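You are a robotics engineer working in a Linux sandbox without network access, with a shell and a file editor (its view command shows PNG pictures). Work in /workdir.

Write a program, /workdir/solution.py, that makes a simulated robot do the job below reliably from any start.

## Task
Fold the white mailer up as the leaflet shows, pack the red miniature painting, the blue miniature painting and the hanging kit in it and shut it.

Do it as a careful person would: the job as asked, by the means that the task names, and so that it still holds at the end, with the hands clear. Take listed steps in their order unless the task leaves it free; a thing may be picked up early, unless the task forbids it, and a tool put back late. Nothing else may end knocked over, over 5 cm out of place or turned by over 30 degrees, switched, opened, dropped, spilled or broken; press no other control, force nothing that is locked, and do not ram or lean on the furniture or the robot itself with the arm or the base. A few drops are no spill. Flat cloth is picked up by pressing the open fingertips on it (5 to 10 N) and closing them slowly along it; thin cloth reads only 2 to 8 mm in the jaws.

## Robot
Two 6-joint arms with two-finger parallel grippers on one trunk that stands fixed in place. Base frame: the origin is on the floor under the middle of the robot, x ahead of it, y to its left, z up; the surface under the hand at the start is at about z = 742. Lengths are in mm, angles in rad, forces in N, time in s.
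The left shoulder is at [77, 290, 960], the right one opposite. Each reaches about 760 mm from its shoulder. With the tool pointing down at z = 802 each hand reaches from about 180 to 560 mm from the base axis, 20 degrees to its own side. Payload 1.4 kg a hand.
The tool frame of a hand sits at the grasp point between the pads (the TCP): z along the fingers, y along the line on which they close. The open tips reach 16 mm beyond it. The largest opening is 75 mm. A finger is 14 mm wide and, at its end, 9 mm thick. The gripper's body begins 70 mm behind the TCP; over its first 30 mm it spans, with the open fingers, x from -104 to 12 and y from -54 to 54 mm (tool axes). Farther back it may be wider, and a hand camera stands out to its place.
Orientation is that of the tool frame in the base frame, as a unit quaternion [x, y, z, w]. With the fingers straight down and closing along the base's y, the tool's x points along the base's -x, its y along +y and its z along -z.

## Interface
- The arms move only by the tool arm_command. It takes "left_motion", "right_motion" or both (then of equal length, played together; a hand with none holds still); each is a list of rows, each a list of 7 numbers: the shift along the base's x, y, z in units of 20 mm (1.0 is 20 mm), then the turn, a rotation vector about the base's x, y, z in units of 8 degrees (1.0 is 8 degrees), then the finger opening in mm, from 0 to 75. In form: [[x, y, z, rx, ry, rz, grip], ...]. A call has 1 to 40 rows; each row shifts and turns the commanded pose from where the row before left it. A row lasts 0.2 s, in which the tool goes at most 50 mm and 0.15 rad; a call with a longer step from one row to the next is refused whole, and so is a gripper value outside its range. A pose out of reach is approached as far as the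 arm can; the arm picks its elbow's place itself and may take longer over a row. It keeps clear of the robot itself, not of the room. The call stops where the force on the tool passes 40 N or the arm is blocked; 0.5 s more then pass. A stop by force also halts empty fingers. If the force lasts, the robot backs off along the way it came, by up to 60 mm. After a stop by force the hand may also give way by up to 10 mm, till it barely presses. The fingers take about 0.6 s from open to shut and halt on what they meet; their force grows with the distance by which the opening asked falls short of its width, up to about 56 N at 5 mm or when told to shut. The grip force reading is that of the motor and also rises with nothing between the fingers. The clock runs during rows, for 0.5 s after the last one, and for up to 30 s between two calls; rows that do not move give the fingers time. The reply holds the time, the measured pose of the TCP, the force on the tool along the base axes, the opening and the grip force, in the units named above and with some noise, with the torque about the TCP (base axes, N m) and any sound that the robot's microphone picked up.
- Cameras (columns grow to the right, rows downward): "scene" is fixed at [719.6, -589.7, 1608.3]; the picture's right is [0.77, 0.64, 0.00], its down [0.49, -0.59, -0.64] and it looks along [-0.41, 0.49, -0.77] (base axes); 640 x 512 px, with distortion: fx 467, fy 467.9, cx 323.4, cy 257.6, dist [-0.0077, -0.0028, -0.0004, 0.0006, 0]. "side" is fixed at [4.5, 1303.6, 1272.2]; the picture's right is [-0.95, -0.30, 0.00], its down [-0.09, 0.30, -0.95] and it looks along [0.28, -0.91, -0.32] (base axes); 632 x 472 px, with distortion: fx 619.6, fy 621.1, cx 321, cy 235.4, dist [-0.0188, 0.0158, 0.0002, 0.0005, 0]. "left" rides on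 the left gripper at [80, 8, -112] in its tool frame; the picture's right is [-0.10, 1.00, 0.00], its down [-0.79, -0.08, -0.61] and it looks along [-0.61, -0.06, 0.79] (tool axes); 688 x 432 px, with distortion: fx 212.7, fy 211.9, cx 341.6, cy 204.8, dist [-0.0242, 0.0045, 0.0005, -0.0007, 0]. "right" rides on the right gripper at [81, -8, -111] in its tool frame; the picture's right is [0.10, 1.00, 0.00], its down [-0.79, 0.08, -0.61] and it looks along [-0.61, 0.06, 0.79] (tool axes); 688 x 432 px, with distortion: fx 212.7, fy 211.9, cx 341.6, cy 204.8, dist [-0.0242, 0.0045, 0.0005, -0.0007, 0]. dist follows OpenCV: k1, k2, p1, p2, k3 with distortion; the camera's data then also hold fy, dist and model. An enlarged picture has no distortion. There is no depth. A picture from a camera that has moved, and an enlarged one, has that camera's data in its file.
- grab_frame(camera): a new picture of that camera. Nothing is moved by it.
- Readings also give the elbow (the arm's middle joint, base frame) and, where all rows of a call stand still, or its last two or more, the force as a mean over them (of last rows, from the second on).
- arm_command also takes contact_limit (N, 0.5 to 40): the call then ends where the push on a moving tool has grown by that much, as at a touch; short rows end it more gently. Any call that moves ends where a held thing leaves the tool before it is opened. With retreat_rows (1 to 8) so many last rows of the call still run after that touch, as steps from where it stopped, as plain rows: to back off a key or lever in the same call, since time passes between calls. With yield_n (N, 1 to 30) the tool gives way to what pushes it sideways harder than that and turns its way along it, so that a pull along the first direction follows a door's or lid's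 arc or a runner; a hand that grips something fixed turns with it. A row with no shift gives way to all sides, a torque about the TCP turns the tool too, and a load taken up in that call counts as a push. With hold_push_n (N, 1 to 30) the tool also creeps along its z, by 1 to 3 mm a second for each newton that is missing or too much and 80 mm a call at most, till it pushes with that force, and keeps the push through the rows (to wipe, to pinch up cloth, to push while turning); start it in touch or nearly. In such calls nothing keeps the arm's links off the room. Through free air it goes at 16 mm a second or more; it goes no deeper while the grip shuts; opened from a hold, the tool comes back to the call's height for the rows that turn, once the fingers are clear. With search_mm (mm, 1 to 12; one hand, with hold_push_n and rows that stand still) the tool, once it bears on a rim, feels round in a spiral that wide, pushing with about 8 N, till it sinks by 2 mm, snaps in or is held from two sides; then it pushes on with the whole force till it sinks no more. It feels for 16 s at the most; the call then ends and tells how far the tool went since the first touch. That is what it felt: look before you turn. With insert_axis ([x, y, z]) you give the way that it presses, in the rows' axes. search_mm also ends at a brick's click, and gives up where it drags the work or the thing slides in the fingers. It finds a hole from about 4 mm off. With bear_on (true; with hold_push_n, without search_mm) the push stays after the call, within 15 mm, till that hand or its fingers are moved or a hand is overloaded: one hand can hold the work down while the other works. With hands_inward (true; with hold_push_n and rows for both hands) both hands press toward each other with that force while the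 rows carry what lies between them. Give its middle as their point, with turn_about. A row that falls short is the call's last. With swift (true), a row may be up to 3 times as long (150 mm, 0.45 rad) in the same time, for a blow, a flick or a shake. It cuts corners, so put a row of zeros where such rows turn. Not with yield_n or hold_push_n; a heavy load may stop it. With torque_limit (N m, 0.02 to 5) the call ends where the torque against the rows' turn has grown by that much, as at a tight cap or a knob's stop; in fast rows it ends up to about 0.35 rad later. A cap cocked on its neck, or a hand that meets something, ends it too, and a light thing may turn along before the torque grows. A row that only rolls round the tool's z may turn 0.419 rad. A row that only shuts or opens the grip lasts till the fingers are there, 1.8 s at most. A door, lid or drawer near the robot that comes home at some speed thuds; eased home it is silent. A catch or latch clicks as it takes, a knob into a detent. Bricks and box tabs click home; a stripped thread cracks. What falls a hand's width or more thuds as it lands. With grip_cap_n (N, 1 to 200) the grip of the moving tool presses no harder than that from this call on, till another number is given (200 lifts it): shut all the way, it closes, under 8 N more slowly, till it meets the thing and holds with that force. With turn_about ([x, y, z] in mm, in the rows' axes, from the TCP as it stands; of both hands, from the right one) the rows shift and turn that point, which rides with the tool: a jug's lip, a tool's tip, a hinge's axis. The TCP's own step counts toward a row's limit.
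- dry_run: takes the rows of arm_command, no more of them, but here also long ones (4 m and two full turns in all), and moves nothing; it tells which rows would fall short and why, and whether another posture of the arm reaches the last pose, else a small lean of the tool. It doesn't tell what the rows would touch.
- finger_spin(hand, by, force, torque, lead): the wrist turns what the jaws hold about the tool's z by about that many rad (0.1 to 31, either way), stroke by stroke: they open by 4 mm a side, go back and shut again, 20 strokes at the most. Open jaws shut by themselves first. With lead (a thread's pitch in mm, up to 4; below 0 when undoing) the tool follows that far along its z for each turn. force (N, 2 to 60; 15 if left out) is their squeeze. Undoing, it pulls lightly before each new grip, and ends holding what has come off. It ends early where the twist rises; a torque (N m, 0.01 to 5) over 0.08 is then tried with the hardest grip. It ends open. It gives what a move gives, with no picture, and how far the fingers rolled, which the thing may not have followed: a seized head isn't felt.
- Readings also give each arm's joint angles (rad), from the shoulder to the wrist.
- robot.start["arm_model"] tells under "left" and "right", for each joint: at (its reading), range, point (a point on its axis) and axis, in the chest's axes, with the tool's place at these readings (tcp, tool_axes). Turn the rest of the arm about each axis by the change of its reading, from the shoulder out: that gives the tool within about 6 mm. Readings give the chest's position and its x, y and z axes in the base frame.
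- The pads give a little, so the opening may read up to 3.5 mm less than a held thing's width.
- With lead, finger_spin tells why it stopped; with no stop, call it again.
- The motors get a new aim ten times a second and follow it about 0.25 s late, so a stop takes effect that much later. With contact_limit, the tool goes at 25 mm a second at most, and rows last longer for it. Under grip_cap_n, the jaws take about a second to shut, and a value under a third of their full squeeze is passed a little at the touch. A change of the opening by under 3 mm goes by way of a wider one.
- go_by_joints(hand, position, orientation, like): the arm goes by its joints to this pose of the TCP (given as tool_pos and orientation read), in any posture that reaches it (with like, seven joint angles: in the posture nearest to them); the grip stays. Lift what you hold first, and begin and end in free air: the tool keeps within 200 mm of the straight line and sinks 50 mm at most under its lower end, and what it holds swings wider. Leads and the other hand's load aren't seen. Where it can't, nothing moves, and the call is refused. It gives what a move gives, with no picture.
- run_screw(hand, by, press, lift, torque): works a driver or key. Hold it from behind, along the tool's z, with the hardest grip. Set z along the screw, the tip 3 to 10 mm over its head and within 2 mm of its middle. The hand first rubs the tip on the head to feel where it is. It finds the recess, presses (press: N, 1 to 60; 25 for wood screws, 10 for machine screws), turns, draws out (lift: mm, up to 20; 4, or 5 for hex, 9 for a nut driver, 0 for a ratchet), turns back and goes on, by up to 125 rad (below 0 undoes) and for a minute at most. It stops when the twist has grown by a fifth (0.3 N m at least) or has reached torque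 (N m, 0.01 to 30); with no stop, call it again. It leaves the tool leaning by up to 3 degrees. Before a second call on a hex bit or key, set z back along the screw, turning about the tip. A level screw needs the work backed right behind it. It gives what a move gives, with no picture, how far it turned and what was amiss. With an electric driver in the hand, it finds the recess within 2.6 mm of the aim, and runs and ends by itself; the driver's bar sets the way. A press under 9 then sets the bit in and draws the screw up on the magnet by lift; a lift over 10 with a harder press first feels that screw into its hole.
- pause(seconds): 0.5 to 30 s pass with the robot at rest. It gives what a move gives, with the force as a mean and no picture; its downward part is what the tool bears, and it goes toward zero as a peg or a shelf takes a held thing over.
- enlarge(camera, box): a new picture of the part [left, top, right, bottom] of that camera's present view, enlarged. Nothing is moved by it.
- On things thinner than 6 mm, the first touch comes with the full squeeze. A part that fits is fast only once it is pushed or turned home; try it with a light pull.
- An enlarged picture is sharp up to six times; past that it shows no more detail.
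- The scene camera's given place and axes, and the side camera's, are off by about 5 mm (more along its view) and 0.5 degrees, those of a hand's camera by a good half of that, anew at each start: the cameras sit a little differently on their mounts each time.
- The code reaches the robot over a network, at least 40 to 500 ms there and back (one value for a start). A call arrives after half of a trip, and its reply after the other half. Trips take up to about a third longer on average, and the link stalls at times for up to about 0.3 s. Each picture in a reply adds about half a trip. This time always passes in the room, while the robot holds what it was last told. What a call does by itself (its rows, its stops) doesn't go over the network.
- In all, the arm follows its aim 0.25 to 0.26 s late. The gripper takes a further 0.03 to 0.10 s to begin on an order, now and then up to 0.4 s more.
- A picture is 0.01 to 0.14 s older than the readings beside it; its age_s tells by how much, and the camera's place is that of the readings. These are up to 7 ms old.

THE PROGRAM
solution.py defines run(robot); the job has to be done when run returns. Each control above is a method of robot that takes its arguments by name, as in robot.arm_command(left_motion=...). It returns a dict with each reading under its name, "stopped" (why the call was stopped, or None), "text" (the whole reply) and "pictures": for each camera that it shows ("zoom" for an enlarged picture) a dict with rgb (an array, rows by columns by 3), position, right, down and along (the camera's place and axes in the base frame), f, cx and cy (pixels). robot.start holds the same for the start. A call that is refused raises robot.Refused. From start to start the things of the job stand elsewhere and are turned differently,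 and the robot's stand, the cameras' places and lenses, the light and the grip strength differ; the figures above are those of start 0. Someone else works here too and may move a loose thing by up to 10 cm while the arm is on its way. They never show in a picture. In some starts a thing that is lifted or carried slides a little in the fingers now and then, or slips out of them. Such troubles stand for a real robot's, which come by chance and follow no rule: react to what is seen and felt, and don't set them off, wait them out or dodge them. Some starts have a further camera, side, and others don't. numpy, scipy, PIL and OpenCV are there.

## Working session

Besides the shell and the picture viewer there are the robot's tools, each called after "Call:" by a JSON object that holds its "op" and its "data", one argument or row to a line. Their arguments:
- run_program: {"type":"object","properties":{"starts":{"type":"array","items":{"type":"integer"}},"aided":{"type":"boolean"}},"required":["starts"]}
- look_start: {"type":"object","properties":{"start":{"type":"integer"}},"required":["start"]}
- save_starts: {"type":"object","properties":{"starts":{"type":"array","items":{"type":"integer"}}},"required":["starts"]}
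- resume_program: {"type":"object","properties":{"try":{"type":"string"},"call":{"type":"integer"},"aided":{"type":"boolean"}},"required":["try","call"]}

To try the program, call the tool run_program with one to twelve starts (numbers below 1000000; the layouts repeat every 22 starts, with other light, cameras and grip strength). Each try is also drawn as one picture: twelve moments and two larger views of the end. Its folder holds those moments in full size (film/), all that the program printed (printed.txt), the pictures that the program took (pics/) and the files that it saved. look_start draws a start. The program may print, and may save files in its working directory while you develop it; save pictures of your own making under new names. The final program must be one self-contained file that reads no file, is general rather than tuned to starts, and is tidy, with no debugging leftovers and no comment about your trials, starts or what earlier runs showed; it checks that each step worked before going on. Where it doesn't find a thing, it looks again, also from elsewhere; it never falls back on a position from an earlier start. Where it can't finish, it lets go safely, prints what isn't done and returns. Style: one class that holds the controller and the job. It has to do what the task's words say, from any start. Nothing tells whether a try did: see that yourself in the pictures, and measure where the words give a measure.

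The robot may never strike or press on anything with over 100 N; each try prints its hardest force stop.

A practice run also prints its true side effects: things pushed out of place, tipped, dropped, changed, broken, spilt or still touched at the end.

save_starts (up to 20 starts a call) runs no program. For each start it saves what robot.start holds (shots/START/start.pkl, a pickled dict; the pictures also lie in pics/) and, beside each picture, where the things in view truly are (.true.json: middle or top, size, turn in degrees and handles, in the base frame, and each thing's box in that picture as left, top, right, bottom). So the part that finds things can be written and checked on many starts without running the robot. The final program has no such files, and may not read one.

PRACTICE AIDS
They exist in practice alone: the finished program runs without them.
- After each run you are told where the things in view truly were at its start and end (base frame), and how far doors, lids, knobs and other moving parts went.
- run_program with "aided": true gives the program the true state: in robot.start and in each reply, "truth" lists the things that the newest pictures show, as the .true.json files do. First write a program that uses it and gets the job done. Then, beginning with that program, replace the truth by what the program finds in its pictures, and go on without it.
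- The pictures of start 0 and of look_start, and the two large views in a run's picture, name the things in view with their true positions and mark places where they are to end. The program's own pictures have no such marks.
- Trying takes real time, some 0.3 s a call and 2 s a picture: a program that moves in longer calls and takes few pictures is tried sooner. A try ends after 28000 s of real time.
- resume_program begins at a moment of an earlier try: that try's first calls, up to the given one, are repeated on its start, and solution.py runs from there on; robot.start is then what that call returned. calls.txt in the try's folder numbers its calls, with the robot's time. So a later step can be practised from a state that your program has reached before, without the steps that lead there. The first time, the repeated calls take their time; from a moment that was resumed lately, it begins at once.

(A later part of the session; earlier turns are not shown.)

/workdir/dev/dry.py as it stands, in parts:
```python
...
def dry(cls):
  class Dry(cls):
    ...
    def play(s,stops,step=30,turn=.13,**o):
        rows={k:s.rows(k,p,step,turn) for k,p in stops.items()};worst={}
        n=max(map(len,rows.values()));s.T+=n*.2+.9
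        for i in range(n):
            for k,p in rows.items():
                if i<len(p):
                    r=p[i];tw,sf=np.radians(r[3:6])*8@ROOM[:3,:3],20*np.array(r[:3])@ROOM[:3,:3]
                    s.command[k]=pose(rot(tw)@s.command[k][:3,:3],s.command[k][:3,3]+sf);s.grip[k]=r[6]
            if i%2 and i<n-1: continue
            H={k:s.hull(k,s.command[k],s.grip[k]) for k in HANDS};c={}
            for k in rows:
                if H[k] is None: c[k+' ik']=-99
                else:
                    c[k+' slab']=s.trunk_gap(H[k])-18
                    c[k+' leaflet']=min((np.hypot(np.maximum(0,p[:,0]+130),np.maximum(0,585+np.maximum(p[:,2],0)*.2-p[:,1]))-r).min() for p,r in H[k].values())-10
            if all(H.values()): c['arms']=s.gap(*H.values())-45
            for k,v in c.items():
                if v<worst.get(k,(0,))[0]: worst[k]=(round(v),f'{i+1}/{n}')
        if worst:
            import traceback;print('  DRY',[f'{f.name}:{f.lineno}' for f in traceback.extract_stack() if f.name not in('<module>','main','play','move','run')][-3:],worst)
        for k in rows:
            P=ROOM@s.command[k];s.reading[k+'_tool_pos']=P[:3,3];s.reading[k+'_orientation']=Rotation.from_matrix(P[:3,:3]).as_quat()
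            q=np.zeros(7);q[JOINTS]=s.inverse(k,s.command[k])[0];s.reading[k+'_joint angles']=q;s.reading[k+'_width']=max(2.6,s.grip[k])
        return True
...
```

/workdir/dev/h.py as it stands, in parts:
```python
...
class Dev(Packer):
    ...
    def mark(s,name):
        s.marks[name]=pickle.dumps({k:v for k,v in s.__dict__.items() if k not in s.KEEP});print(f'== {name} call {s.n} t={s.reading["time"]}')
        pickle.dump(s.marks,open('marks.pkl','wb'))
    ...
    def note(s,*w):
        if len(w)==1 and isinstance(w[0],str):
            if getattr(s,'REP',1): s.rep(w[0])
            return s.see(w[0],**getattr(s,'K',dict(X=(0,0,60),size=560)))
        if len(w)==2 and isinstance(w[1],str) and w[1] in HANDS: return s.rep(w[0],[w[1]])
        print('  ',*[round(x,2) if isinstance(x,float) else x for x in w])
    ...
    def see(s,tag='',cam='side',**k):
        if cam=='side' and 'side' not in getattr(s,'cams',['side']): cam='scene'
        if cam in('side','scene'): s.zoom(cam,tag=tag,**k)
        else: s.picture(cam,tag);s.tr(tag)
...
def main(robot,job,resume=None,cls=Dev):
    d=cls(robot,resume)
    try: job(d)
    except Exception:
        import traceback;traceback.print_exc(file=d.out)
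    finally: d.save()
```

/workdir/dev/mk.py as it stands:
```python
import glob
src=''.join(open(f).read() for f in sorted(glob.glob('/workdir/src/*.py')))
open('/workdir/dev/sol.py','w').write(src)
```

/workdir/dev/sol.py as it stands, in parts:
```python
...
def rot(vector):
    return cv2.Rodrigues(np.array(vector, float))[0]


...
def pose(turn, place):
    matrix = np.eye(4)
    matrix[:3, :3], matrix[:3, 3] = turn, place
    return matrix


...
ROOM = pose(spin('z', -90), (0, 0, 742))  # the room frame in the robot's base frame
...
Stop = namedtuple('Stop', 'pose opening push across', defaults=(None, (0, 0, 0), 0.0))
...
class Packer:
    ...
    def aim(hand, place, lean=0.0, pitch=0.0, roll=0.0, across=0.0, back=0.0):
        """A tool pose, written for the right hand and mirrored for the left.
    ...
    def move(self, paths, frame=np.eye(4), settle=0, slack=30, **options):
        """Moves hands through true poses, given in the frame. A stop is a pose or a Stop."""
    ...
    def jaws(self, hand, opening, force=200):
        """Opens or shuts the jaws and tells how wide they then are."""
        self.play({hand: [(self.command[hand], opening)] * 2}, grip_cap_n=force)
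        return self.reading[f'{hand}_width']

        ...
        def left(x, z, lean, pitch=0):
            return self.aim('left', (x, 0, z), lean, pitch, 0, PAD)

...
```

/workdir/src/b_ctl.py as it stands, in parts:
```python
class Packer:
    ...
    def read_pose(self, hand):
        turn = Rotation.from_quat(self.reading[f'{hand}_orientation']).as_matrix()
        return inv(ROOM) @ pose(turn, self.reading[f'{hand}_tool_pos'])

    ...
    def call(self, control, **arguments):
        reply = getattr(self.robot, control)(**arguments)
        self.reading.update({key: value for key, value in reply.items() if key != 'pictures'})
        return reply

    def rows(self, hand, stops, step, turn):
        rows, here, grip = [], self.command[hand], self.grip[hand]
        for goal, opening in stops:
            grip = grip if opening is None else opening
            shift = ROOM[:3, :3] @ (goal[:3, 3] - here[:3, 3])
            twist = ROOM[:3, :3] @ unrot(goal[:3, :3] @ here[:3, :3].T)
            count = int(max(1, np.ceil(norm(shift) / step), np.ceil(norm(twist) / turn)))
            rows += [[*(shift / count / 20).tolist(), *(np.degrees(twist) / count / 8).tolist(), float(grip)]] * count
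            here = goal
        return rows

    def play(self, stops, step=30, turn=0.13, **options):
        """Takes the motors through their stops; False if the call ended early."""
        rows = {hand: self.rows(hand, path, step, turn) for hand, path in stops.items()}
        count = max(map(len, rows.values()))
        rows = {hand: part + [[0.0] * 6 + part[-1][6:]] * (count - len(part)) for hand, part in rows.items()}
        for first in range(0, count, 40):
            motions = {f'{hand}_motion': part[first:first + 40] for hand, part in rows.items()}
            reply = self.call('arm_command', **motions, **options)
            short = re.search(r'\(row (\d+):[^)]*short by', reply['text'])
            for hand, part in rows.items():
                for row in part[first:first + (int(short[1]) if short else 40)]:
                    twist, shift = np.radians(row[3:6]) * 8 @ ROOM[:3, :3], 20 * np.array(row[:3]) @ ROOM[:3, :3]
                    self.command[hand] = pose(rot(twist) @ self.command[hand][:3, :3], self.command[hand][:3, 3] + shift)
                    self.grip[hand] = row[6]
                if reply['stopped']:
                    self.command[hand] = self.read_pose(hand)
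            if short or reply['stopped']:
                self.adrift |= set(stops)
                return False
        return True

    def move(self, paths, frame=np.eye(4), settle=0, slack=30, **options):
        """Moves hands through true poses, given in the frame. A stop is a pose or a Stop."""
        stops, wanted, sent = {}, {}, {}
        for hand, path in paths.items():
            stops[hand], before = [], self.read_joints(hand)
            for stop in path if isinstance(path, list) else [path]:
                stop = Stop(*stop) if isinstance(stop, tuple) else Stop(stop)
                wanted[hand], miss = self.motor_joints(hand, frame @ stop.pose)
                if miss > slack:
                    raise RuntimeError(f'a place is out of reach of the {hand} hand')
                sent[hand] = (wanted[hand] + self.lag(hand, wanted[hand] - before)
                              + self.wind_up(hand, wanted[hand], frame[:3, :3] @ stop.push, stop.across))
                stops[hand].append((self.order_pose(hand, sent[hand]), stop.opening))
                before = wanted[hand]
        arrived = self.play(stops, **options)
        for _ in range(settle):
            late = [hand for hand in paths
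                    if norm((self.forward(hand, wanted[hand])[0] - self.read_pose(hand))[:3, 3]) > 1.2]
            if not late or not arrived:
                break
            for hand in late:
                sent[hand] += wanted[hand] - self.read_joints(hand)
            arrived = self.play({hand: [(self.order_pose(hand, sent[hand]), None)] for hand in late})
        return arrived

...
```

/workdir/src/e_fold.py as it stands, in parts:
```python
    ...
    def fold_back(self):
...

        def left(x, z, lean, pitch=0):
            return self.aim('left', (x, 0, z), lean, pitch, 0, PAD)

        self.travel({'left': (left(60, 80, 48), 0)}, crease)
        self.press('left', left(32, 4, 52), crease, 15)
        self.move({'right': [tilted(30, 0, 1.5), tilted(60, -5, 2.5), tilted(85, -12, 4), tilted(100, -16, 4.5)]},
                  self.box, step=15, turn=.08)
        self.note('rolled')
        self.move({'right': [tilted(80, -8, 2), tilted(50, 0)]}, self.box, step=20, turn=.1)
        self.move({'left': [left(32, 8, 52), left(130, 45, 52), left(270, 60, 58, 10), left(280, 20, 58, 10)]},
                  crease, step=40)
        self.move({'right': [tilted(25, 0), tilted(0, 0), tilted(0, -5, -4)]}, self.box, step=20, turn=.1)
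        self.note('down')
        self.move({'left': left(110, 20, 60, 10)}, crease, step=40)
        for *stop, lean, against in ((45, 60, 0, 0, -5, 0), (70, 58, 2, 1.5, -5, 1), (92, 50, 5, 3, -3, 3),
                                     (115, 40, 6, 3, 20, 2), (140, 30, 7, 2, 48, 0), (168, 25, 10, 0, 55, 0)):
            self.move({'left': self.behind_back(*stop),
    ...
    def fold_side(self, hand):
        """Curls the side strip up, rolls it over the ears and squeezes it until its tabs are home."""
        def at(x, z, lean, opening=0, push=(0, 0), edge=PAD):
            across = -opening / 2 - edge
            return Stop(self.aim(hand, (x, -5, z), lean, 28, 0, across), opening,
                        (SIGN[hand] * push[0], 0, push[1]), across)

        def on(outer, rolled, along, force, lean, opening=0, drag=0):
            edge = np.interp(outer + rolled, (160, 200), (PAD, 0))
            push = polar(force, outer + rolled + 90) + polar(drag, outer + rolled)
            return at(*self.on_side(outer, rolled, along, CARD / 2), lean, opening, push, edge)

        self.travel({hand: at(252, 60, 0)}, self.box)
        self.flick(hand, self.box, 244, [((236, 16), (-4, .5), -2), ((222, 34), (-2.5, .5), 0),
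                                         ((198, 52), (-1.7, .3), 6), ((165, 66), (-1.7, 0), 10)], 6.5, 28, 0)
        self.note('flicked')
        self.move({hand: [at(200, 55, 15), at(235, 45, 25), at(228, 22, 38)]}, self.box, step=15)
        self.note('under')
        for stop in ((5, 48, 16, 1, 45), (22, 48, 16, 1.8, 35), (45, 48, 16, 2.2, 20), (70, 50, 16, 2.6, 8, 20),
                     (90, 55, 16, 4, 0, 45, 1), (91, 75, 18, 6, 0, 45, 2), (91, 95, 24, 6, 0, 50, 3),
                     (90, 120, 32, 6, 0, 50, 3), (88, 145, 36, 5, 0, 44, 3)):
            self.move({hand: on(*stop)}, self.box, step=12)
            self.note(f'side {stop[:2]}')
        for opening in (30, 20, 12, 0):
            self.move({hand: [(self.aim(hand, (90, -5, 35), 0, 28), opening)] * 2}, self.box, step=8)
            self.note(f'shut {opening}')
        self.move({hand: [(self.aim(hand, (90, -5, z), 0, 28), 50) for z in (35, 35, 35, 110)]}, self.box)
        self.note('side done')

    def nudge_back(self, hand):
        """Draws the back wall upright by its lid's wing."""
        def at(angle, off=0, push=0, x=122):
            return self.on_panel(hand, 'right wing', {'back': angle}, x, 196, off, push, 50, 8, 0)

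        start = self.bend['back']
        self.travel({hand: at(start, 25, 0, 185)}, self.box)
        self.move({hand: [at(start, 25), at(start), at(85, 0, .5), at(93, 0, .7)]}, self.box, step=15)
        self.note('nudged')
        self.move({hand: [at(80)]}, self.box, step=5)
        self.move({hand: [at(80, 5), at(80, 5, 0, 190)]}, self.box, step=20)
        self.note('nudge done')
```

```bash
cd /workdir; ./w r all 6 300
```

```text
/workdir/runs/056_start16
resumed rfe 233 [np.float64(0.2), np.float64(1.1)]
[484] nudged r:[122.5 54.4 142.4] e[ 2.1 2.2 -1.3] F[ 1.2 4.7 -0.2] w0.0
 #0 nudged rfe=96 rbe=96 lfe=-6 F=84 B=92 rw=4 L=1 lbe=-14 | dM [ 0. -1. -0.] tilt1
[489] nudge done r:[192.4 91.3 136.6] e[-1.2 -0.2 0.8] F[-0.5 -1.8 0. ] w0.0
 #1 nudge done rfe=96 lfe=-6 F=83 B=89 rw=2 L=1 lbe=-14 | dM [ 0. -1. -0.] 
== nudged call 241 t=491.8
[504] flicked r:[169.6 2.3 69.4] e[ 6.9 0.4 -1.3] F[ 0.1 1.4 -1.6] w0.0
 #2 flicked ro=4 rt=16 rfe=96 ri=81 rbe=96 lfe=-6 F=83 rw=1 lbe=-14 | dM [-2. -0. 1.] 
[507] under r:[233.6 -5.5 16.8] e[-1.1 -0.5 0.5] F[-1.7 -4.6 2. ] w0.0
 #3 under rt=5 ri=40 lfe=-6 F=83 B=89 L=1 lbe=-14 | dM [-2. -0. -0.] 
[509] side (5, 48) r:[187.3 -2.8 21.6] e[3.8 4.1 2.7] F[ 2.5 -0.1 3.2] w0.0
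 #4 side (5, 48) rt=9 rfe=96 ri=64 rbe=96 lfe=-6 F=83 B=89 lbe=-14 | dM [-2. -0. -0.] 
[512] side (22, 48) r:[177.6 -3.2 46.7] e[ 5.4 1.5 -2.7] F[ 1.7 0.4 -5.1] w0.0
 #5 side (22, 48) ro=16 rt=10 rfe=96 ri=63 rbe=96 lfe=-6 F=83 rw=1 lbe=-14 | dM [-2. -1. -0.] 
[514] side (45, 48) r:[152.1 -3.9 74.6] e[ 6.7 0.3 -4.4] F[ 4.1 -2.4 -1.2] w0.0
 #6 side (45, 48) ro=39 rt=11 rfe=96 ri=64 rbe=96 lfe=-6 F=83 rw=1 lbe=-14 | dM [-1. -1. -0.] 
[516] side (70, 50) r:[124. -4.4 89.3] e[4.7 3.4 1.7] F[ 5.8 -5.9 -0.6] w20.3
 #7 side (70, 50) ro=66 rt=12 rfe=96 ri=64 rbe=96 lfe=-6 F=83 rw=1 lbe=-14 | dM [-1. -1. -0.] 
[518] side (90, 55) r:[97.1 -4.7 90.4] e[2. 5.5 4. ] F[ 4. -2.2 0.6] w44.7
 #8 side (90, 55) ro=90 rt=11 rfe=96 ri=61 rbe=96 lfe=-6 F=83 rw=1 L=1 | dM [-1. -1. -0.] 
[520] side (91, 75) r:[92.7 -6.2 82.8] e[ 1.8 12.1 9.5] F[ 5.3 -3.9 3.2] w44.7
 #9 side (91, 75) ro=90 rt=15 rfe=96 ri=76 rbe=96 lfe=-6 F=83 B=89 rw=1 L=1 | dM [-1. -1. -0.] 
[521] side (91, 95) r:[85.4 -9.8 71.3] e[-4.4 12.6 9.9] F[ 2.4 -2.5 2.3] w49.5
 #10 side (91, 95) ro=90 rt=16 rfe=96 ri=97 rbe=96 lfe=-6 F=83 B=89 rw=1 L=1 | dM [-1. -1. -0.] 
[523] side (90, 120) r:[ 87.2 -15. 53.5] e[-14.9 13.5 12.2] F[ 0.8 -0.5 0.8] w49.8
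 #11 side (90, 120) ro=88 rt=14 rfe=89 ri=123 rbe=92 lfe=-6 F=83 B=88 rw=1 L=1 | dM [-1. -1. -0.] 
[525] side (88, 145) r:[ 92.7 -15.8 41.4] e[-23.6 12.6 12.8] F[-4.8 1.6 2.4] w44.4
 #12 side (88, 145) ro=90 rt=18 rfe=90 ri=134 rbe=92 lfe=-6 F=83 B=88 rw=1 | dM [-1. -1. -0.] 
[527] shut 30 r:[81.3 -7.7 38.6] e[-8. -2.7 2.7] F[ 0.3 -1.7 1.2] w30.4
 #13 shut 30 ro=90 rt=16 rfe=90 ri=134 rbe=92 lfe=-6 F=83 B=88 rw=1 L=1 | dM [-1. -1. -0.] 
[529] shut 20 r:[84. -7.6 38.4] e[-5.5 -2.6 2.4] F[ 0.7 -2.8 2.6] w22.9
 #14 shut 20 ro=90 rt=29 rfe=90 ri=132 rbe=91 lfe=-6 F=83 B=88 rw=1 | dM [-1. -1. -0.] 
[531] shut 12 r:[87.1 -7.1 38.1] e[-2.6 -2.2 2.1] F[-0.4 -1.5 4.5] w16.8
 #15 shut 12 ro=90 rt=41 rfe=90 ri=128 rbe=90 lfe=-6 F=83 B=88 rw=1 | dM [-1. -1. -0.] 
[533] shut 0 r:[89.5 -7. 38.3] e[-0.2 -2.1 2.3] F[-2.6 2.6 0.4] w11.9
 #16 shut 0 ro=90 rt=51 rfe=90 ri=124 rbe=90 lfe=-6 F=83 B=88 rw=1 | dM [-1. -1. -0.] 
[536] side done r:[ 86.6 -5.6 110.6] e[-3.1 -1.3 -3.5] F[-1.2 2.8 -1. ] w50.2
 #17 side done ro=51 rt=24 rfe=87 ri=78 rbe=90 lfe=-6 F=83 rw=1 L=1 | dM [-1. -1. -0.] 
== rs call 277 t=535.6
```

View /tmp/v.png

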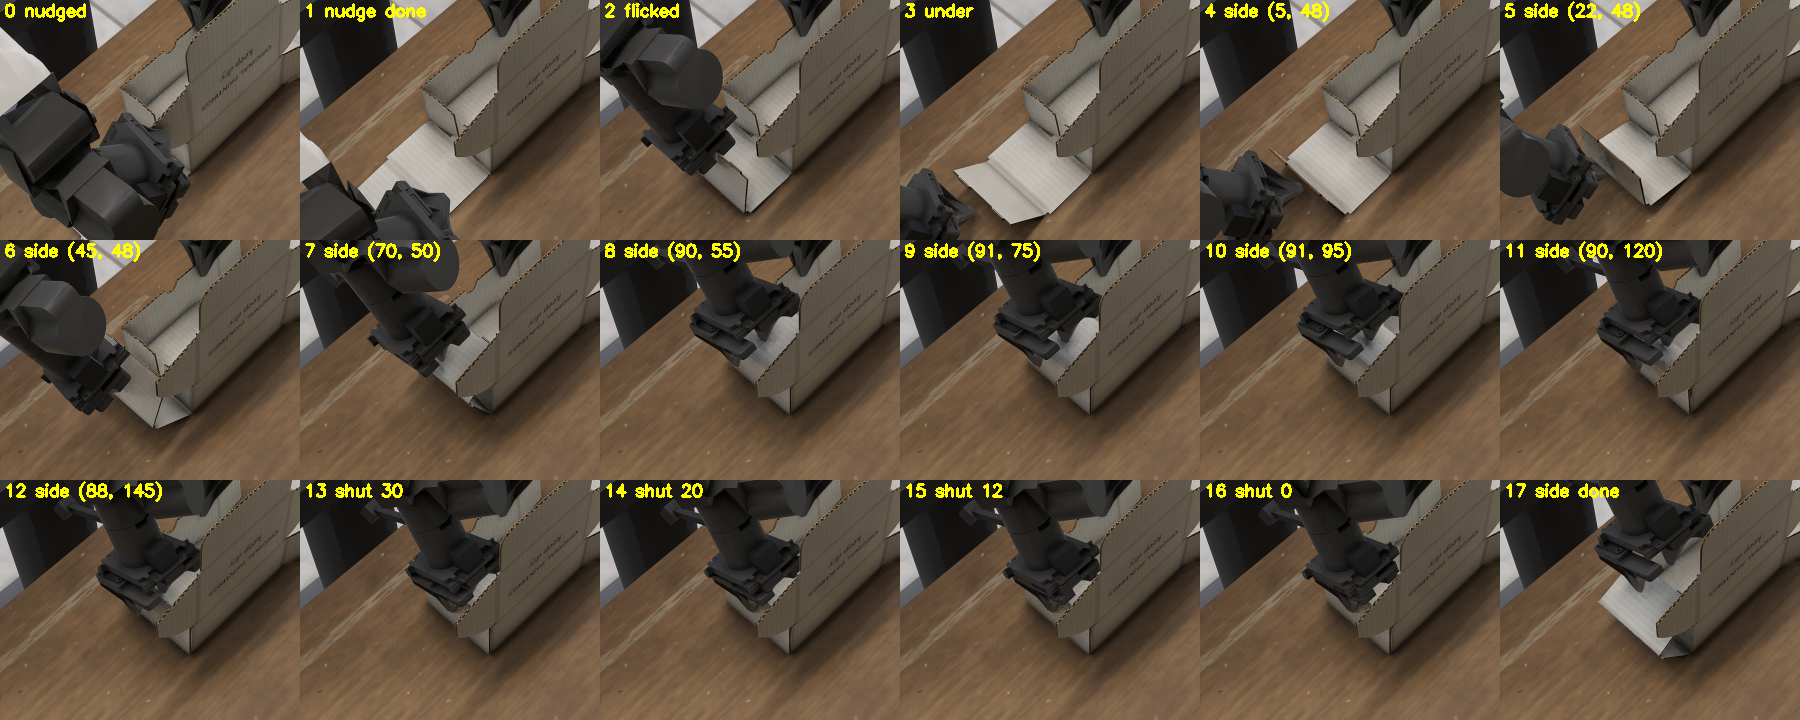

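```bash
cd /workdir; python3 - <<'E'
s=open('src/e_fold.py').read()
a=s.index("        for opening in (30, 20, 12, 0):");b=s.index("    def nudge_back")
s=s[:a]+"\n"+s[b:]
s=s.replace("            self.note(f'side {stop[:2]}')\n","        self.note('rolled')\n")
open('src/e_fold.py','w').write(s)
E
cat > solution.py <<'E'
import sys; sys.path.insert(0,'/workdir/dev')
from h import *
def run(robot): main(robot,job,('056_start16','nudged'))
def job(d):
    d.K=dict(X=(90,0,50),size=260);d.cams=['scene'];hand='right'
    d.fold_side('right');d.mark('rolled')
    A=lambda z,x=90:d.aim(hand,(x,-5,z),0,28)
    d.move({hand:[(A(32),30),(A(25),22),(A(20),16)]},d.box,step=5);d.note('down')
    for f in (15,30,200):
        d.jaws(hand,0,f);d.note(f'squeeze {f}');print(d.reading['right_finger_force'])
    d.move({hand:Stop(A(20),None,(0,0,-20))},d.box,step=5);d.note('push')
    d.move({hand:A(20)},d.box,step=5)
    for o in (12,16,25,50):
        d.jaws(hand,o);d.note(f'open {o}')
    d.move({hand:A(110)},d.box);d.note('done')
E
cd dev; python3 mk.py; python3 dry.py
```

```text
0.0
0.0
0.0
dry ok, seconds 52
```

Call:
{"op": "resume_program", "data": {
  "try": "056_start16",
  "call": 241,
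  "aided": true
}}

```text
start 16: the program ran to its end; ended at 551 s after 39 calls; force stops 0; side effects: art mailer front is still touched; picture: runs/057_start16/film.png
truly, at the start (base frame, mm): white mailer middle [402.0, -49.0, 743.0], turned -135.0 degrees; red miniature painting middle [449.0, 318.0, 750.0], turned -33.0 degrees; white mailer inside top [405.0, -52.0, 745.0], turned -135.0 degrees; blue miniature painting middle [315.0, 251.0, 750.0], turned 2.0 degrees; hanging kit middle [384.0, -348.0, 750.0], turned 81.0 degrees; white mailer right outer wall middle [310.0, -140.0, 743.0], turned to -0.0 degrees (shut 90.0, open 0.0); white mailer right wall top middle [281.0, -168.0, 743.0], turned to 0.0 degrees (shut 90.0, open 0.0); white mailer right front ear middle [256.0, -64.0, 743.0], turned to -0.0 degrees (shut 90.0, open 0.0); white mailer right inner wall middle [253.0, -195.0, 743.0], turned to 0.0 degrees (shut 90.0, open 0.0); white mailer right back ear middle [384.0, -195.0, 743.0], turned to 0.0 degrees (shut 90.0, open 0.0); white mailer left front ear middle [420.0, 97.0, 743.0], turned to -0.0 degrees (shut 90.0, open 0.0); white mailer front wall middle [337.0, 17.0, 743.0], turned to 0.0 degrees (shut 90.0, open 0.0); white mailer back wall middle [468.0, -115.0, 743.0], turned to -0.0 degrees (shut 90.0, open 0.0); white mailer left wall top middle [523.0, 70.0, 743.0], turned to 0.0 degrees (shut 90.0, open 0.0); white mailer right lid wing middle [453.0, -256.0, 743.0], turned to 0.0 degrees (shut 90.0, open 0.0); white mailer left outer wall middle [495.0, 42.0, 743.0], turned to -0.0 degrees (shut 90.0, open 0.0)
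truly, at the end (base frame, mm): white mailer middle [408.0, -24.0, 744.0], turned -91.0 degrees; red miniature painting middle [360.0, 397.0, 750.0], turned -20.0 degrees; white mailer inside top [412.0, -24.0, 745.0], turned -91.0 degrees; blue miniature painting middle [478.0, 397.0, 750.0], turned -20.0 degrees; hanging kit middle [351.0, -540.0, 750.0], turned 19.0 degrees; white mailer right inner wall middle [407.0, -129.0, 819.0], turned to 76.3 degrees (shut 90.0, open 0.0); white mailer left front ear middle [346.0, 92.0, 778.0], turned to -5.8 degrees (shut 90.0, open 0.0); white mailer front wall middle [347.0, -23.0, 779.0], turned to 82.8 degrees (shut 90.0, open 0.0); white mailer right lid wing middle [466.0, -134.0, 871.0], turned to 1.4 degrees (shut 90.0, open 0.0); white mailer right wall top middle [406.0, -163.0, 804.0], turned to 33.8 degrees (shut 90.0, open 0.0); white mailer right front ear middle [371.0, -114.0, 781.0], turned to 87.1 degrees (shut 90.0, open 0.0); white mailer right back ear middle [439.0, -114.0, 780.0], turned to 89.5 degrees (shut 90.0, open 0.0); white mailer right outer wall middle [406.0, -140.0, 772.0], turned to 51.5 degrees (shut 90.0, open 0.0); white mailer left outer wall middle [410.0, 106.0, 744.0], turned to 0.0 degrees (shut 90.0, open 0.0); white mailer lid middle [468.0, -25.0, 871.0], turned to 1.2 degrees (shut 90.0, open 0.0); white mailer left wall top middle [411.0, 146.0, 744.0], turned to 0.5 degrees (shut 90.0, open 0.0)
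truly, parts that move: white mailer right outer wall turns from 90 (shut) to 0 (open) degrees: -0 at the start, -0 to 90.5 on the way, 51.5 at the end; white mailer right wall top turns from 90 (shut) to 0 (open) degrees: 0 at the start, 0 to 59.6 on the way, 33.8 at the end; white mailer right front ear turns from 90 (shut) to 0 (open) degrees: -0 at the start, -0 to 95.7 on the way, 87.1 at the end; white mailer right inner wall turns from 90 (shut) to 0 (open) degrees: 0 at the start, 0 to 134.3 on the way, 76.3 at the end; white mailer right back ear turns from 90 (shut) to 0 (open) degrees: 0 at the start, 0 to 95.8 on the way, 89.5 at the end; white mailer left front ear turns from 90 (shut) to 0 (open) degrees: -0 at the start, -5.9 to -0 on the way, -5.8 at the end; white mailer front wall turns from 90 (shut) to 0 (open) degrees: 0 at the start, 0 to 83.7 on the way, 82.8 at the end; white mailer back wall turns from 90 (shut) to 0 (open) degrees: -0 at the start, -0 to 92.4 on the way, 88.1 at the end
```

```bash
cd /workdir; ./w r 2: 6 300
```

```text
/workdir/runs/057_start16
resumed nudged 241 [np.float64(0.0), np.float64(0.2)]
[504] flicked r:[169.7 2. 68.8] e[ 7. 0.1 -1.9] F[ 3.5 -4.4 -1.1] w0.0
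 #0 flicked ro=4 rt=16 rfe=96 ri=81 rbe=96 lfe=-6 F=83 rw=1 lbe=-14 | dM [-2. -0. 1.] 
[507] under r:[233.9 -5.2 16.5] e[-0.8 -0.2 0.1] F[-1.5 -4.7 4.3] w0.0
 #1 under rt=5 ri=41 lfe=-6 F=83 B=89 L=1 lbe=-14 | dM [-2. -0. 1.] 
[521] rolled r:[ 92.7 -16.5 41.2] e[-24.5 11.6 12.7] F[-3.9 0.4 3.8] w44.4
 #2 rolled ro=90 rt=19 rfe=90 ri=134 rbe=92 lfe=-6 F=83 B=88 rw=1 | dM [-2. -1. -0.] 
== rolled call 259 t=521.0
[525] down r:[86.4 -7.2 28.9] e[-3.8 -1.2 10.7] F[ 1.9 -2.7 3.5] w17.8
 #3 down ro=90 rt=43 rfe=90 ri=127 rbe=90 lfe=-6 F=83 B=88 rw=1 | dM [-1. -1. -0.] 
[527] squeeze 15 r:[88. -6.8 25.9] e[-2.4 -0.8 7.6] F[-0.6 1.9 6.1] w11.8
 #4 squeeze 15 ro=90 rt=54 rfe=90 ri=124 rbe=90 lfe=-6 F=83 B=88 rw=1 | dM [-1. -1. -0.] 
9.6
[529] squeeze 30 r:[89.9 -6.4 25.5] e[-0.5 -0.4 7.2] F[ 1.5 -0.7 5.7] w8.5
 #5 squeeze 30 ro=90 rt=58 rfe=90 ri=122 rbe=90 lfe=-6 F=83 B=88 rw=1 | dM [-1. -1. -0.] 
29.7
[530] squeeze 200 r:[89.9 -6.4 25.5] e[-0.5 -0.4 7.2] F[ 1.1 -1.1 5.9] w8.5
 #6 squeeze 200 ro=90 rt=58 rfe=90 ri=122 rbe=90 lfe=-6 F=83 B=88 rw=1 | dM [-1. -1. -0.] 
29.6
[535] push r:[ 91.3 -10.4 22.1] e[-35.7 63.8 49.3] F[ 1.9 -3.4 21.9] w8.5
 #7 push ro=90 rt=59 rfe=90 ri=120 rbe=90 lfe=-6 F=83 B=88 rw=1 | dM [-1. -1. -0.] 
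[542] open 12 r:[89.6 -2.5 22.9] e[-1. 2.4 4.1] F[-0.7 0.8 4.1] w12.7
 #8 open 12 ro=90 rt=55 rfe=90 ri=121 rbe=90 lfe=-6 F=83 B=88 rw=1 | dM [-1. -1. -0.] 
[544] open 16 r:[88.2 -2.2 22.1] e[-2.4 2.7 3.3] F[ 0.2 -1. 2.2] w16.5
 #9 open 16 ro=90 rt=53 rfe=90 ri=120 rbe=90 lfe=-6 F=83 B=88 rw=1 | dM [-1. -1. -0.] 
[546] open 25 r:[87.9 -1.9 22.2] e[-2.6 2.9 3.4] F[-0.8 -1.3 1.8] w25.6
 #10 open 25 ro=90 rt=50 rfe=90 ri=118 rbe=90 lfe=-6 F=83 B=88 rw=1 | dM [-1. -1. -0.] 
[548] open 50 r:[87.2 -1.1 22.2] e[-3.3 3.7 3.4] F[-0.6 0.1 0.5] w49.5
 #11 open 50 ro=89 rt=46 rfe=89 ri=111 rbe=90 lfe=-6 F=83 B=88 rw=1 | dM [-1. -1. -0.] 
[550] done r:[ 89.7 -5.9 111. ] e[-0.1 -1.7 -3.2] F[-4.2 5. -1. ] w49.5
 #12 done ro=52 rt=34 rfe=87 ri=76 rbe=90 lfe=-6 F=83 rw=1 L=1 | dM [-1. -1. -0.] 
```

```bash
cd /workdir; cat > solution.py <<'E'
import sys; sys.path.insert(0,'/workdir/dev')
from h import *
def run(robot): main(robot,job,('057_start16','rolled'))
def job(d):
    d.K=dict(X=(90,0,50),size=260);d.cams=['scene','side'];hand='right'
    A=lambda z,y=20,x=90,p=40:d.aim(hand,(x,y,z),0,p)
    d.move({hand:[(A(36,0,p=30),34),(A(32,10),26),(A(28),18),(A(24),14)]},d.box,step=5,grip_cap_n=200);d.note('down')
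    for f in (4,10,18,26):
        d.move({hand:Stop(A(16),None,(0,0,-f))},d.box,step=8);d.note(f'push {f}')
    d.see('s',cam='scene',X=(90,0,50),size=260)
    d.jaws(hand,10);d.note('10')
    d.move({hand:A(22)},d.box,step=8);d.note('off')
    for o in (16,25,50):
        d.jaws(hand,o);d.note(f'open {o}')
    d.move({hand:A(110,0)},d.box);d.note('done');d.see('s',cam='scene',X=(90,0,50),size=260)
E
cd dev; python3 mk.py; python3 dry.py
```

```text
dry ok, seconds 23
```

Call:
{"op": "resume_program", "data": {
  "try": "057_start16",
  "call": 259,
  "aided": true
}}

```text
start 16: the program ran to its end; ended at 551 s after 24 calls; force stops 0; side effects: art mailer front is still touched; picture: runs/058_start16/film.png
truly, at the start (base frame, mm): white mailer middle [402.0, -49.0, 743.0], turned -135.0 degrees; red miniature painting middle [449.0, 318.0, 750.0], turned -33.0 degrees; white mailer inside top [405.0, -52.0, 745.0], turned -135.0 degrees; blue miniature painting middle [315.0, 251.0, 750.0], turned 2.0 degrees; hanging kit middle [384.0, -348.0, 750.0], turned 81.0 degrees; white mailer right outer wall middle [310.0, -140.0, 743.0], turned to -0.0 degrees (shut 90.0, open 0.0); white mailer right wall top middle [281.0, -168.0, 743.0], turned to 0.0 degrees (shut 90.0, open 0.0); white mailer right front ear middle [256.0, -64.0, 743.0], turned to -0.0 degrees (shut 90.0, open 0.0); white mailer right inner wall middle [253.0, -195.0, 743.0], turned to 0.0 degrees (shut 90.0, open 0.0); white mailer right back ear middle [384.0, -195.0, 743.0], turned to 0.0 degrees (shut 90.0, open 0.0); white mailer left front ear middle [420.0, 97.0, 743.0], turned to -0.0 degrees (shut 90.0, open 0.0); white mailer front wall middle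 [337.0, 17.0, 743.0], turned to 0.0 degrees (shut 90.0, open 0.0); white mailer back wall middle [468.0, -115.0, 743.0], turned to -0.0 degrees (shut 90.0, open 0.0); white mailer left wall top middle [523.0, 70.0, 743.0], turned to 0.0 degrees (shut 90.0, open 0.0); white mailer right lid wing middle [453.0, -256.0, 743.0], turned to 0.0 degrees (shut 90.0, open 0.0); white mailer left outer wall middle [495.0, 42.0, 743.0], turned to -0.0 degrees (shut 90.0, open 0.0)
truly, at the end (base frame, mm): white mailer middle [406.0, -28.0, 744.0], turned -91.0 degrees; red miniature painting middle [360.0, 397.0, 750.0], turned -20.0 degrees; white mailer inside top [410.0, -28.0, 746.0], turned -91.0 degrees; blue miniature painting middle [478.0, 397.0, 750.0], turned -20.0 degrees; hanging kit middle [351.0, -540.0, 750.0], turned 19.0 degrees; white mailer right inner wall middle [403.0, -132.0, 819.0], turned to 76.4 degrees (shut 90.0, open 0.0); white mailer left front ear middle [345.0, 89.0, 778.0], turned to -5.8 degrees (shut 90.0, open 0.0); white mailer front wall middle [345.0, -26.0, 780.0], turned to 82.8 degrees (shut 90.0, open 0.0); white mailer right lid wing middle [463.0, -138.0, 872.0], turned to 1.4 degrees (shut 90.0, open 0.0); white mailer right wall top middle [402.0, -167.0, 806.0], turned to 35.5 degrees (shut 90.0, open 0.0); white mailer right front ear middle [368.0, -118.0, 783.0], turned to 86.8 degrees (shut 90.0, open 0.0); white mailer right back ear middle [436.0, -119.0, 781.0], turned to 89.8 degrees (shut 90.0, open 0.0); white mailer right outer wall middle [403.0, -144.0, 774.0], turned to 51.5 degrees (shut 90.0, open 0.0); white mailer left outer wall middle [409.0, 102.0, 744.0], turned to 0.4 degrees (shut 90.0, open 0.0);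 white mailer lid middle [467.0, -29.0, 872.0], turned to 1.2 degrees (shut 90.0, open 0.0); white mailer left wall top middle [410.0, 142.0, 744.0], turned to 0.5 degrees (shut 90.0, open 0.0)
truly, parts that move: white mailer right outer wall turns from 90 (shut) to 0 (open) degrees: -0 at the start, -0 to 90.5 on the way, 51.5 at the end; white mailer right wall top turns from 90 (shut) to 0 (open) degrees: 0 at the start, 0 to 63.4 on the way, 35.5 at the end; white mailer right front ear turns from 90 (shut) to 0 (open) degrees: -0 at the start, -0 to 95.6 on the way, 86.8 at the end; white mailer right inner wall turns from 90 (shut) to 0 (open) degrees: 0 at the start, 0 to 134.4 on the way, 76.4 at the end; white mailer right back ear turns from 90 (shut) to 0 (open) degrees: 0 at the start, 0 to 95.8 on the way, 89.8 at the end; white mailer left front ear turns from 90 (shut) to 0 (open) degrees: -0 at the start, -5.9 to -0 on the way, -5.8 at the end; white mailer front wall turns from 90 (shut) to 0 (open) degrees: 0 at the start, 0 to 83.1 on the way, 82.8 at the end; white mailer back wall turns from 90 (shut) to 0 (open) degrees: -0 at the start, -0 to 88.9 on the way, 88 at the end
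```

```bash
cd /workdir; ./w r all 5 340
```

```text
/workdir/runs/058_start16
resumed rolled 259 [np.float64(0.1), np.float64(0.4)]
 !! 260 stopped in row 13 (right hand): the held thing left the tool; the commanded pose is now the measured one []
[525] down r:[85.7 0.4 31.3] e[0. 0. 0.] F[-2.9 3.8 0.5] w18.7
 #0 down ro=90 rt=41 rfe=90 ri=126 rbe=90 lfe=-6 F=83 B=88 rw=1 | dM [ 0. -1. -0.] 
 !! 262 stopped in row 3 (right hand): the held thing left the tool; the commanded pose is now the measured one []
[527] push 4 r:[88.7 1.9 30.2] e[0. 0. 0.] F[-0.2 0.1 -0.9] w14.5
 #1 push 4 ro=90 rt=51 rfe=90 ri=122 rbe=90 lfe=-6 F=83 B=88 rw=1 | dM [-1. -1. -0.] 
[530] push 10 r:[91.1 -0.8 5. ] e[-21.6 21. 24.6] F[ 0.2 -2.3 11.3] w13.7
 #2 push 10 ro=90 rt=58 rfe=90 ri=118 rbe=90 lfe=-6 F=83 B=88 rw=1 | dM [ 0. -1. -0.] 
[533] push 18 r:[91.6 -2.9 3.1] e[-39.2 54.1 41.3] F[-1.6 0.1 17.2] w13.6
 #3 push 18 ro=90 rt=61 rfe=90 ri=115 rbe=90 lfe=-6 F=83 B=88 rw=1 | dM [ 0. -1. -0.] 
[535] push 26 r:[93.5 -7.7 -1.1] e[-57.2 87.2 52.2] F[-2.7 -2.9 23.2] w13.6
 #4 push 26 ro=90 rt=63 rfe=90 ri=114 rbe=90 lfe=-6 F=83 B=88 rw=1 | dM [ 0. -1. -0.] 
 #5 s ro=90 rt=63 rfe=90 ri=114 rbe=90 lfe=-6 F=83 B=88 rw=1 | dM [ 0. -1. -0.] 
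[538] 10 r:[93.8 -7.6 -1.2] e[-56.9 87.3 52.1] F[-1.5 -1.5 24.4] w11.4
 #6 10 ro=90 rt=63 rfe=90 ri=115 rbe=90 lfe=-6 F=83 B=88 rw=1 | dM [ 0. -1. -0.] 
 !! 273 stopped in row 13 (right hand): the held thing left the tool; the commanded pose is now the measured one []
[542] off r:[92.9 -2. 6.7] e[0. 0. 0.] F[-0.2 -0.9 1.9] w9.8
 #7 off ro=90 rt=63 rfe=90 ri=116 rbe=90 lfe=-6 F=83 B=88 rw=1 | dM [ 1.1 -3. -0. ] 
[544] open 16 r:[92.8 -1.7 6.7] e[-0.1 0.3 0. ] F[-0.4 0.3 1.1] w15.7
 #8 open 16 ro=90 rt=62 rfe=90 ri=115 rbe=90 lfe=-6 F=83 B=88 rw=1 | dM [ 1.1 -3. -0. ] 
[546] open 25 r:[92.9 -1.9 6.9] e[-0. 0.1 0.2] F[ 0.9 -0.8 1.4] w24.9
 #9 open 25 ro=90 rt=61 rfe=90 ri=112 rbe=90 lfe=-6 F=83 B=88 rw=1 | dM [ 1.1 -3. -0. ] 
[548] open 50 r:[92.6 -1.7 7.6] e[-0.3 0.3 0.9] F[-0.5 1. 0.9] w49.7
 #10 open 50 ro=90 rt=57 rfe=90 ri=106 rbe=90 lfe=-6 F=83 B=88 rw=1 | dM [ 1.1 -3. -0. ] 
[550] done r:[ 92.2 -2.1 110.4] e[ 3.3 -2.6 -3.7] F[ 1.4 1.4 -1.9] w49.5
 #11 done ro=52 rt=36 rfe=87 ri=76 rbe=90 lfe=-6 F=83 rw=1 L=1 | dM [ 3.1 -2.9 -0. ] 
 #12 s ro=52 rt=36 rfe=87 ri=76 rbe=90 lfe=-6 F=83 rw=1 L=1 | dM [ 3.1 -2.9 -0. ] 
```

```bash
cd /workdir; python3 - <<'E'
s=open('src/b_ctl.py').read()
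a=s.index("    def play(");b=s.index("    def move(")
s=s[:a]+'''    def play(self, stops, step=30, turn=0.13, **options):
        """Takes the motors through their stops; False if the call ended early.

        Card that leaves the jaws ends a call too, and then the hands go on to the stops that are left.
        """
        rows = {hand: self.rows(hand, path, step, turn) for hand, path in stops.items()}
        count = max(map(len, rows.values()))
        rows = {hand: part + [([0.0] * 6 + part[-1][0][6:], part[-1][1])] * (count - len(part))
                for hand, part in rows.items()}
        for first in range(0, count, 40):
            motions = {f'{hand}_motion': [row for row, _ in part[first:first + 40]] for hand, part in rows.items()}
            reply = self.call('arm_command', **motions, **options)
            short = re.search(r'\\(row (\\d+):[^)]*short by', reply['text'])
            ended = short or re.search(r'row (\\d+)', reply['stopped'] or '')
            done = min(count, first + (int(ended[1]) if ended else 40))
            for hand, part in rows.items():
                for row, _ in part[first:done]:
                    twist, shift = np.radians(row[3:6]) * 8 @ ROOM[:3, :3], 20 * np.array(row[:3]) @ ROOM[:3, :3]
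                    self.command[hand] = pose(rot(twist) @ self.command[hand][:3, :3], self.command[hand][:3, 3] + shift)
                    self.grip[hand] = row[6]
                if reply['stopped']:
                    self.command[hand] = self.read_pose(hand)
            if short or reply['stopped']:
                self.adrift |= set(stops)
                return 'left the tool' in (reply['stopped'] or '') and self.play(
                    {hand: path[rows[hand][done - 1][1]:] for hand, path in stops.items()}, step, turn, **options)
        return True

'''+s[b:]
s=s.replace('''        rows, here, grip = [], self.command[hand], self.grip[hand]
        for goal, opening in stops:''','''        """The rows that lead through the stops, each with the number of its stop."""
        rows, here, grip = [], self.command[hand], self.grip[hand]
        for number, (goal, opening) in enumerate(stops):''')
s=s.replace('''            rows += [[*(shift / count / 20).tolist(), *(np.degrees(twist) / count / 8).tolist(), float(grip)]] * count''','''            row = [*(shift / count / 20).tolist(), *(np.degrees(twist) / count / 8).tolist(), float(grip)]
            rows += [(row, number)] * count''')
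open('src/b_ctl.py','w').write(s)
s=open('dev/dry.py').read()
s=s.replace("rows={k:s.rows(k,p,step,turn) for k,p in stops.items()}","rows={k:[r for r,_ in s.rows(k,p,step,turn)] for k,p in stops.items()}")
open('dev/dry.py','w').write(s)
E
cd dev; python3 mk.py; python3 dry.py
```

```text
dry ok, seconds 23
```

Call:
{"op": "resume_program", "data": {
  "try": "057_start16",
  "call": 259,
  "aided": true
}}

```text
start 16: the program ran to its end; ended at 556 s after 27 calls; force stops 0; side effects: art mailer front is still touched; picture: runs/059_start16/film.png
truly, at the start (base frame, mm): white mailer middle [402.0, -49.0, 743.0], turned -135.0 degrees; red miniature painting middle [449.0, 318.0, 750.0], turned -33.0 degrees; white mailer inside top [405.0, -52.0, 745.0], turned -135.0 degrees; blue miniature painting middle [315.0, 251.0, 750.0], turned 2.0 degrees; hanging kit middle [384.0, -348.0, 750.0], turned 81.0 degrees; white mailer right outer wall middle [310.0, -140.0, 743.0], turned to -0.0 degrees (shut 90.0, open 0.0); white mailer right wall top middle [281.0, -168.0, 743.0], turned to 0.0 degrees (shut 90.0, open 0.0); white mailer right front ear middle [256.0, -64.0, 743.0], turned to -0.0 degrees (shut 90.0, open 0.0); white mailer right inner wall middle [253.0, -195.0, 743.0], turned to 0.0 degrees (shut 90.0, open 0.0); white mailer right back ear middle [384.0, -195.0, 743.0], turned to 0.0 degrees (shut 90.0, open 0.0); white mailer left front ear middle [420.0, 97.0, 743.0], turned to -0.0 degrees (shut 90.0, open 0.0); white mailer front wall middle [337.0, 17.0, 743.0], turned to 0.0 degrees (shut 90.0, open 0.0); white mailer back wall middle [468.0, -115.0, 743.0], turned to -0.0 degrees (shut 90.0, open 0.0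); white mailer left wall top middle [523.0, 70.0, 743.0], turned to 0.0 degrees (shut 90.0, open 0.0); white mailer right lid wing middle [453.0, -256.0, 743.0], turned to 0.0 degrees (shut 90.0, open 0.0); white mailer left outer wall middle [495.0, 42.0, 743.0], turned to -0.0 degrees (shut 90.0, open 0.0)
truly, at the end (base frame, mm): white mailer middle [407.0, -27.0, 744.0], turned -91.0 degrees; red miniature painting middle [360.0, 397.0, 750.0], turned -20.0 degrees; white mailer inside top [411.0, -27.0, 746.0], turned -91.0 degrees; blue miniature painting middle [478.0, 397.0, 750.0], turned -20.0 degrees; hanging kit middle [351.0, -540.0, 750.0], turned 19.0 degrees; white mailer right inner wall middle [405.0, -131.0, 818.0], turned to 75.2 degrees (shut 90.0, open 0.0); white mailer left front ear middle [346.0, 89.0, 778.0], turned to -5.8 degrees (shut 90.0, open 0.0); white mailer front wall middle [346.0, -26.0, 780.0], turned to 82.6 degrees (shut 90.0, open 0.0); white mailer right lid wing middle [467.0, -137.0, 872.0], turned to 1.4 degrees (shut 90.0, open 0.0); white mailer right wall top middle [405.0, -166.0, 805.0], turned to 38.2 degrees (shut 90.0, open 0.0); white mailer right front ear middle [369.0, -118.0, 783.0], turned to 86.9 degrees (shut 90.0, open 0.0); white mailer right back ear middle [439.0, -118.0, 781.0], turned to 89.5 degrees (shut 90.0, open 0.0); white mailer right outer wall middle [405.0, -143.0, 773.0], turned to 51.5 degrees (shut 90.0, open 0.0); white mailer left outer wall middle [409.0, 103.0, 744.0], turned to 0.2 degrees (shut 90.0, open 0.0); white mailer lid middle [470.0, -28.0, 872.0], turned to 1.0 degrees (shut 90.0, open 0.0); white mailer left wall top middle [410.0, 143.0, 744.0], turned to 0.5 degrees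 (shut 90.0, open 0.0)
truly, parts that move: white mailer right outer wall turns from 90 (shut) to 0 (open) degrees: -0 at the start, -0 to 90.4 on the way, 51.5 at the end; white mailer right wall top turns from 90 (shut) to 0 (open) degrees: 0 at the start, 0 to 69.7 on the way, 38.2 at the end; white mailer right front ear turns from 90 (shut) to 0 (open) degrees: -0 at the start, -0 to 89.9 on the way, 86.9 at the end; white mailer right inner wall turns from 90 (shut) to 0 (open) degrees: 0 at the start, 0 to 134.3 on the way, 75.2 at the end; white mailer right back ear turns from 90 (shut) to 0 (open) degrees: 0 at the start, 0 to 91.5 on the way, 89.5 at the end; white mailer left front ear turns from 90 (shut) to 0 (open) degrees: -0 at the start, -5.9 to -0 on the way, -5.8 at the end; white mailer front wall turns from 90 (shut) to 0 (open) degrees: 0 at the start, 0 to 83 on the way, 82.6 at the end; white mailer back wall turns from 90 (shut) to 0 (open) degrees: -0 at the start, -0 to 88.1 on the way, 87.4 at the end
```

```bash
cd /workdir; ./w r all 5 340
```

```text
/workdir/runs/059_start16
resumed rolled 259 [np.float64(0.1), np.float64(0.4)]
 !! 260 stopped in row 13 (right hand): the held thing left the tool; the commanded pose is now the measured one []
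[528] down r:[86.6 15.6 27.5] e[-3.3 -3.6 5.2] F[ 0.3 -2.2 2.4] w14.5
 #0 down ro=90 rt=49 rfe=90 ri=123 rbe=90 lfe=-6 F=83 B=88 rw=1 | dM [-3.1 3.9 1. ] 
[530] push 4 r:[87.4 17.8 14. ] e[-10.9 12.7 13. ] F[-0.6 -0.9 4.3] w14.2
 #1 push 4 ro=90 rt=52 rfe=90 ri=122 rbe=90 lfe=-6 F=83 B=88 rw=1 | dM [-3.1 2.9 1. ] 
 !! 265 stopped in row 1 (right hand): the held thing left the tool; the commanded pose is now the measured one []
[534] push 10 r:[89.4 9.9 8.4] e[-22.7 31.8 24.9] F[-2.3 1.4 5.4] w13.9
 #2 push 10 ro=90 rt=54 rfe=90 ri=121 rbe=90 lfe=-6 F=83 B=88 rw=1 | dM [-1. -0. -0.] 
[537] push 18 r:[89.7 6.2 4.5] e[-40.3 63.8 41.9] F[-1.5 1.4 13. ] w14.0
 #3 push 18 ro=90 rt=58 rfe=90 ri=117 rbe=90 lfe=-6 F=83 B=88 rw=1 | dM [-1. -0. -0.] 
[539] push 26 r:[90.6 0.6 0.3] e[-59.8 96.7 53.4] F[-3.1 5.1 18.6] w14.0
 #4 push 26 ro=90 rt=70 rfe=90 ri=106 rbe=90 lfe=-6 F=83 B=88 rw=1 | dM [-1. -0. -0.] 
 #5 s ro=90 rt=70 rfe=90 ri=106 rbe=90 lfe=-6 F=83 B=88 rw=1 | dM [-1. -0. -0.] 
[542] 10 r:[91.6 0.6 0.3] e[-58.8 96.7 53.4] F[-1.8 3.4 20.7] w11.1
 #6 10 ro=90 rt=69 rfe=90 ri=110 rbe=90 lfe=-6 F=83 B=88 rw=1 | dM [-1. -0. -0.] 
 !! 275 stopped in row 8 (right hand): the held thing left the tool; the commanded pose is now the measured one []
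[546] off r:[93.2 10.4 15.1] e[ 4.5 -12.8 -11.3] F[ 0.8 -1.8 -1.7] w10.2
 #7 off ro=90 rt=61 rfe=90 ri=118 rbe=90 lfe=-6 F=83 B=87 rw=1 | dM [ 2. -2. -0.] 
[548] open 16 r:[90.9 12.9 18.8] e[ 2.3 -10.3 -7.6] F[-0.2 0.2 -1.4] w16.4
 #8 open 16 ro=90 rt=58 rfe=90 ri=116 rbe=90 lfe=-6 F=83 B=87 rw=1 | dM [ 2. -2. -0.] 
[550] open 25 r:[89.2 15.1 20.1] e[ 0.7 -8.2 -6.4] F[-1.6 0.3 -1.5] w25.1
 #9 open 25 ro=90 rt=56 rfe=90 ri=112 rbe=90 lfe=-6 F=83 B=87 rw=1 | dM [ 2. -2. -0.] 
[552] open 50 r:[89.5 16.1 21.7] e[ 0.9 -7.3 -4.9] F[ 0. -1. -0.6] w50.8
 #10 open 50 ro=89 rt=52 rfe=89 ri=105 rbe=90 lfe=-6 F=83 B=87 rw=1 | dM [ 2. -2. -0.] 
[554] done r:[ 90.3 -5.4 110. ] e[ 1.4 -5.8 -4. ] F[ 4.9 -3.3 -1.5] w50.5
 #11 done ro=52 rt=38 rfe=87 ri=75 rbe=90 lfe=-6 F=83 rw=1 L=1 | dM [ 2. -2. -0.] 
 #12 s ro=52 rt=38 rfe=87 ri=75 rbe=90 lfe=-6 F=83 rw=1 L=1 | dM [ 2. -2. -0.] 
```

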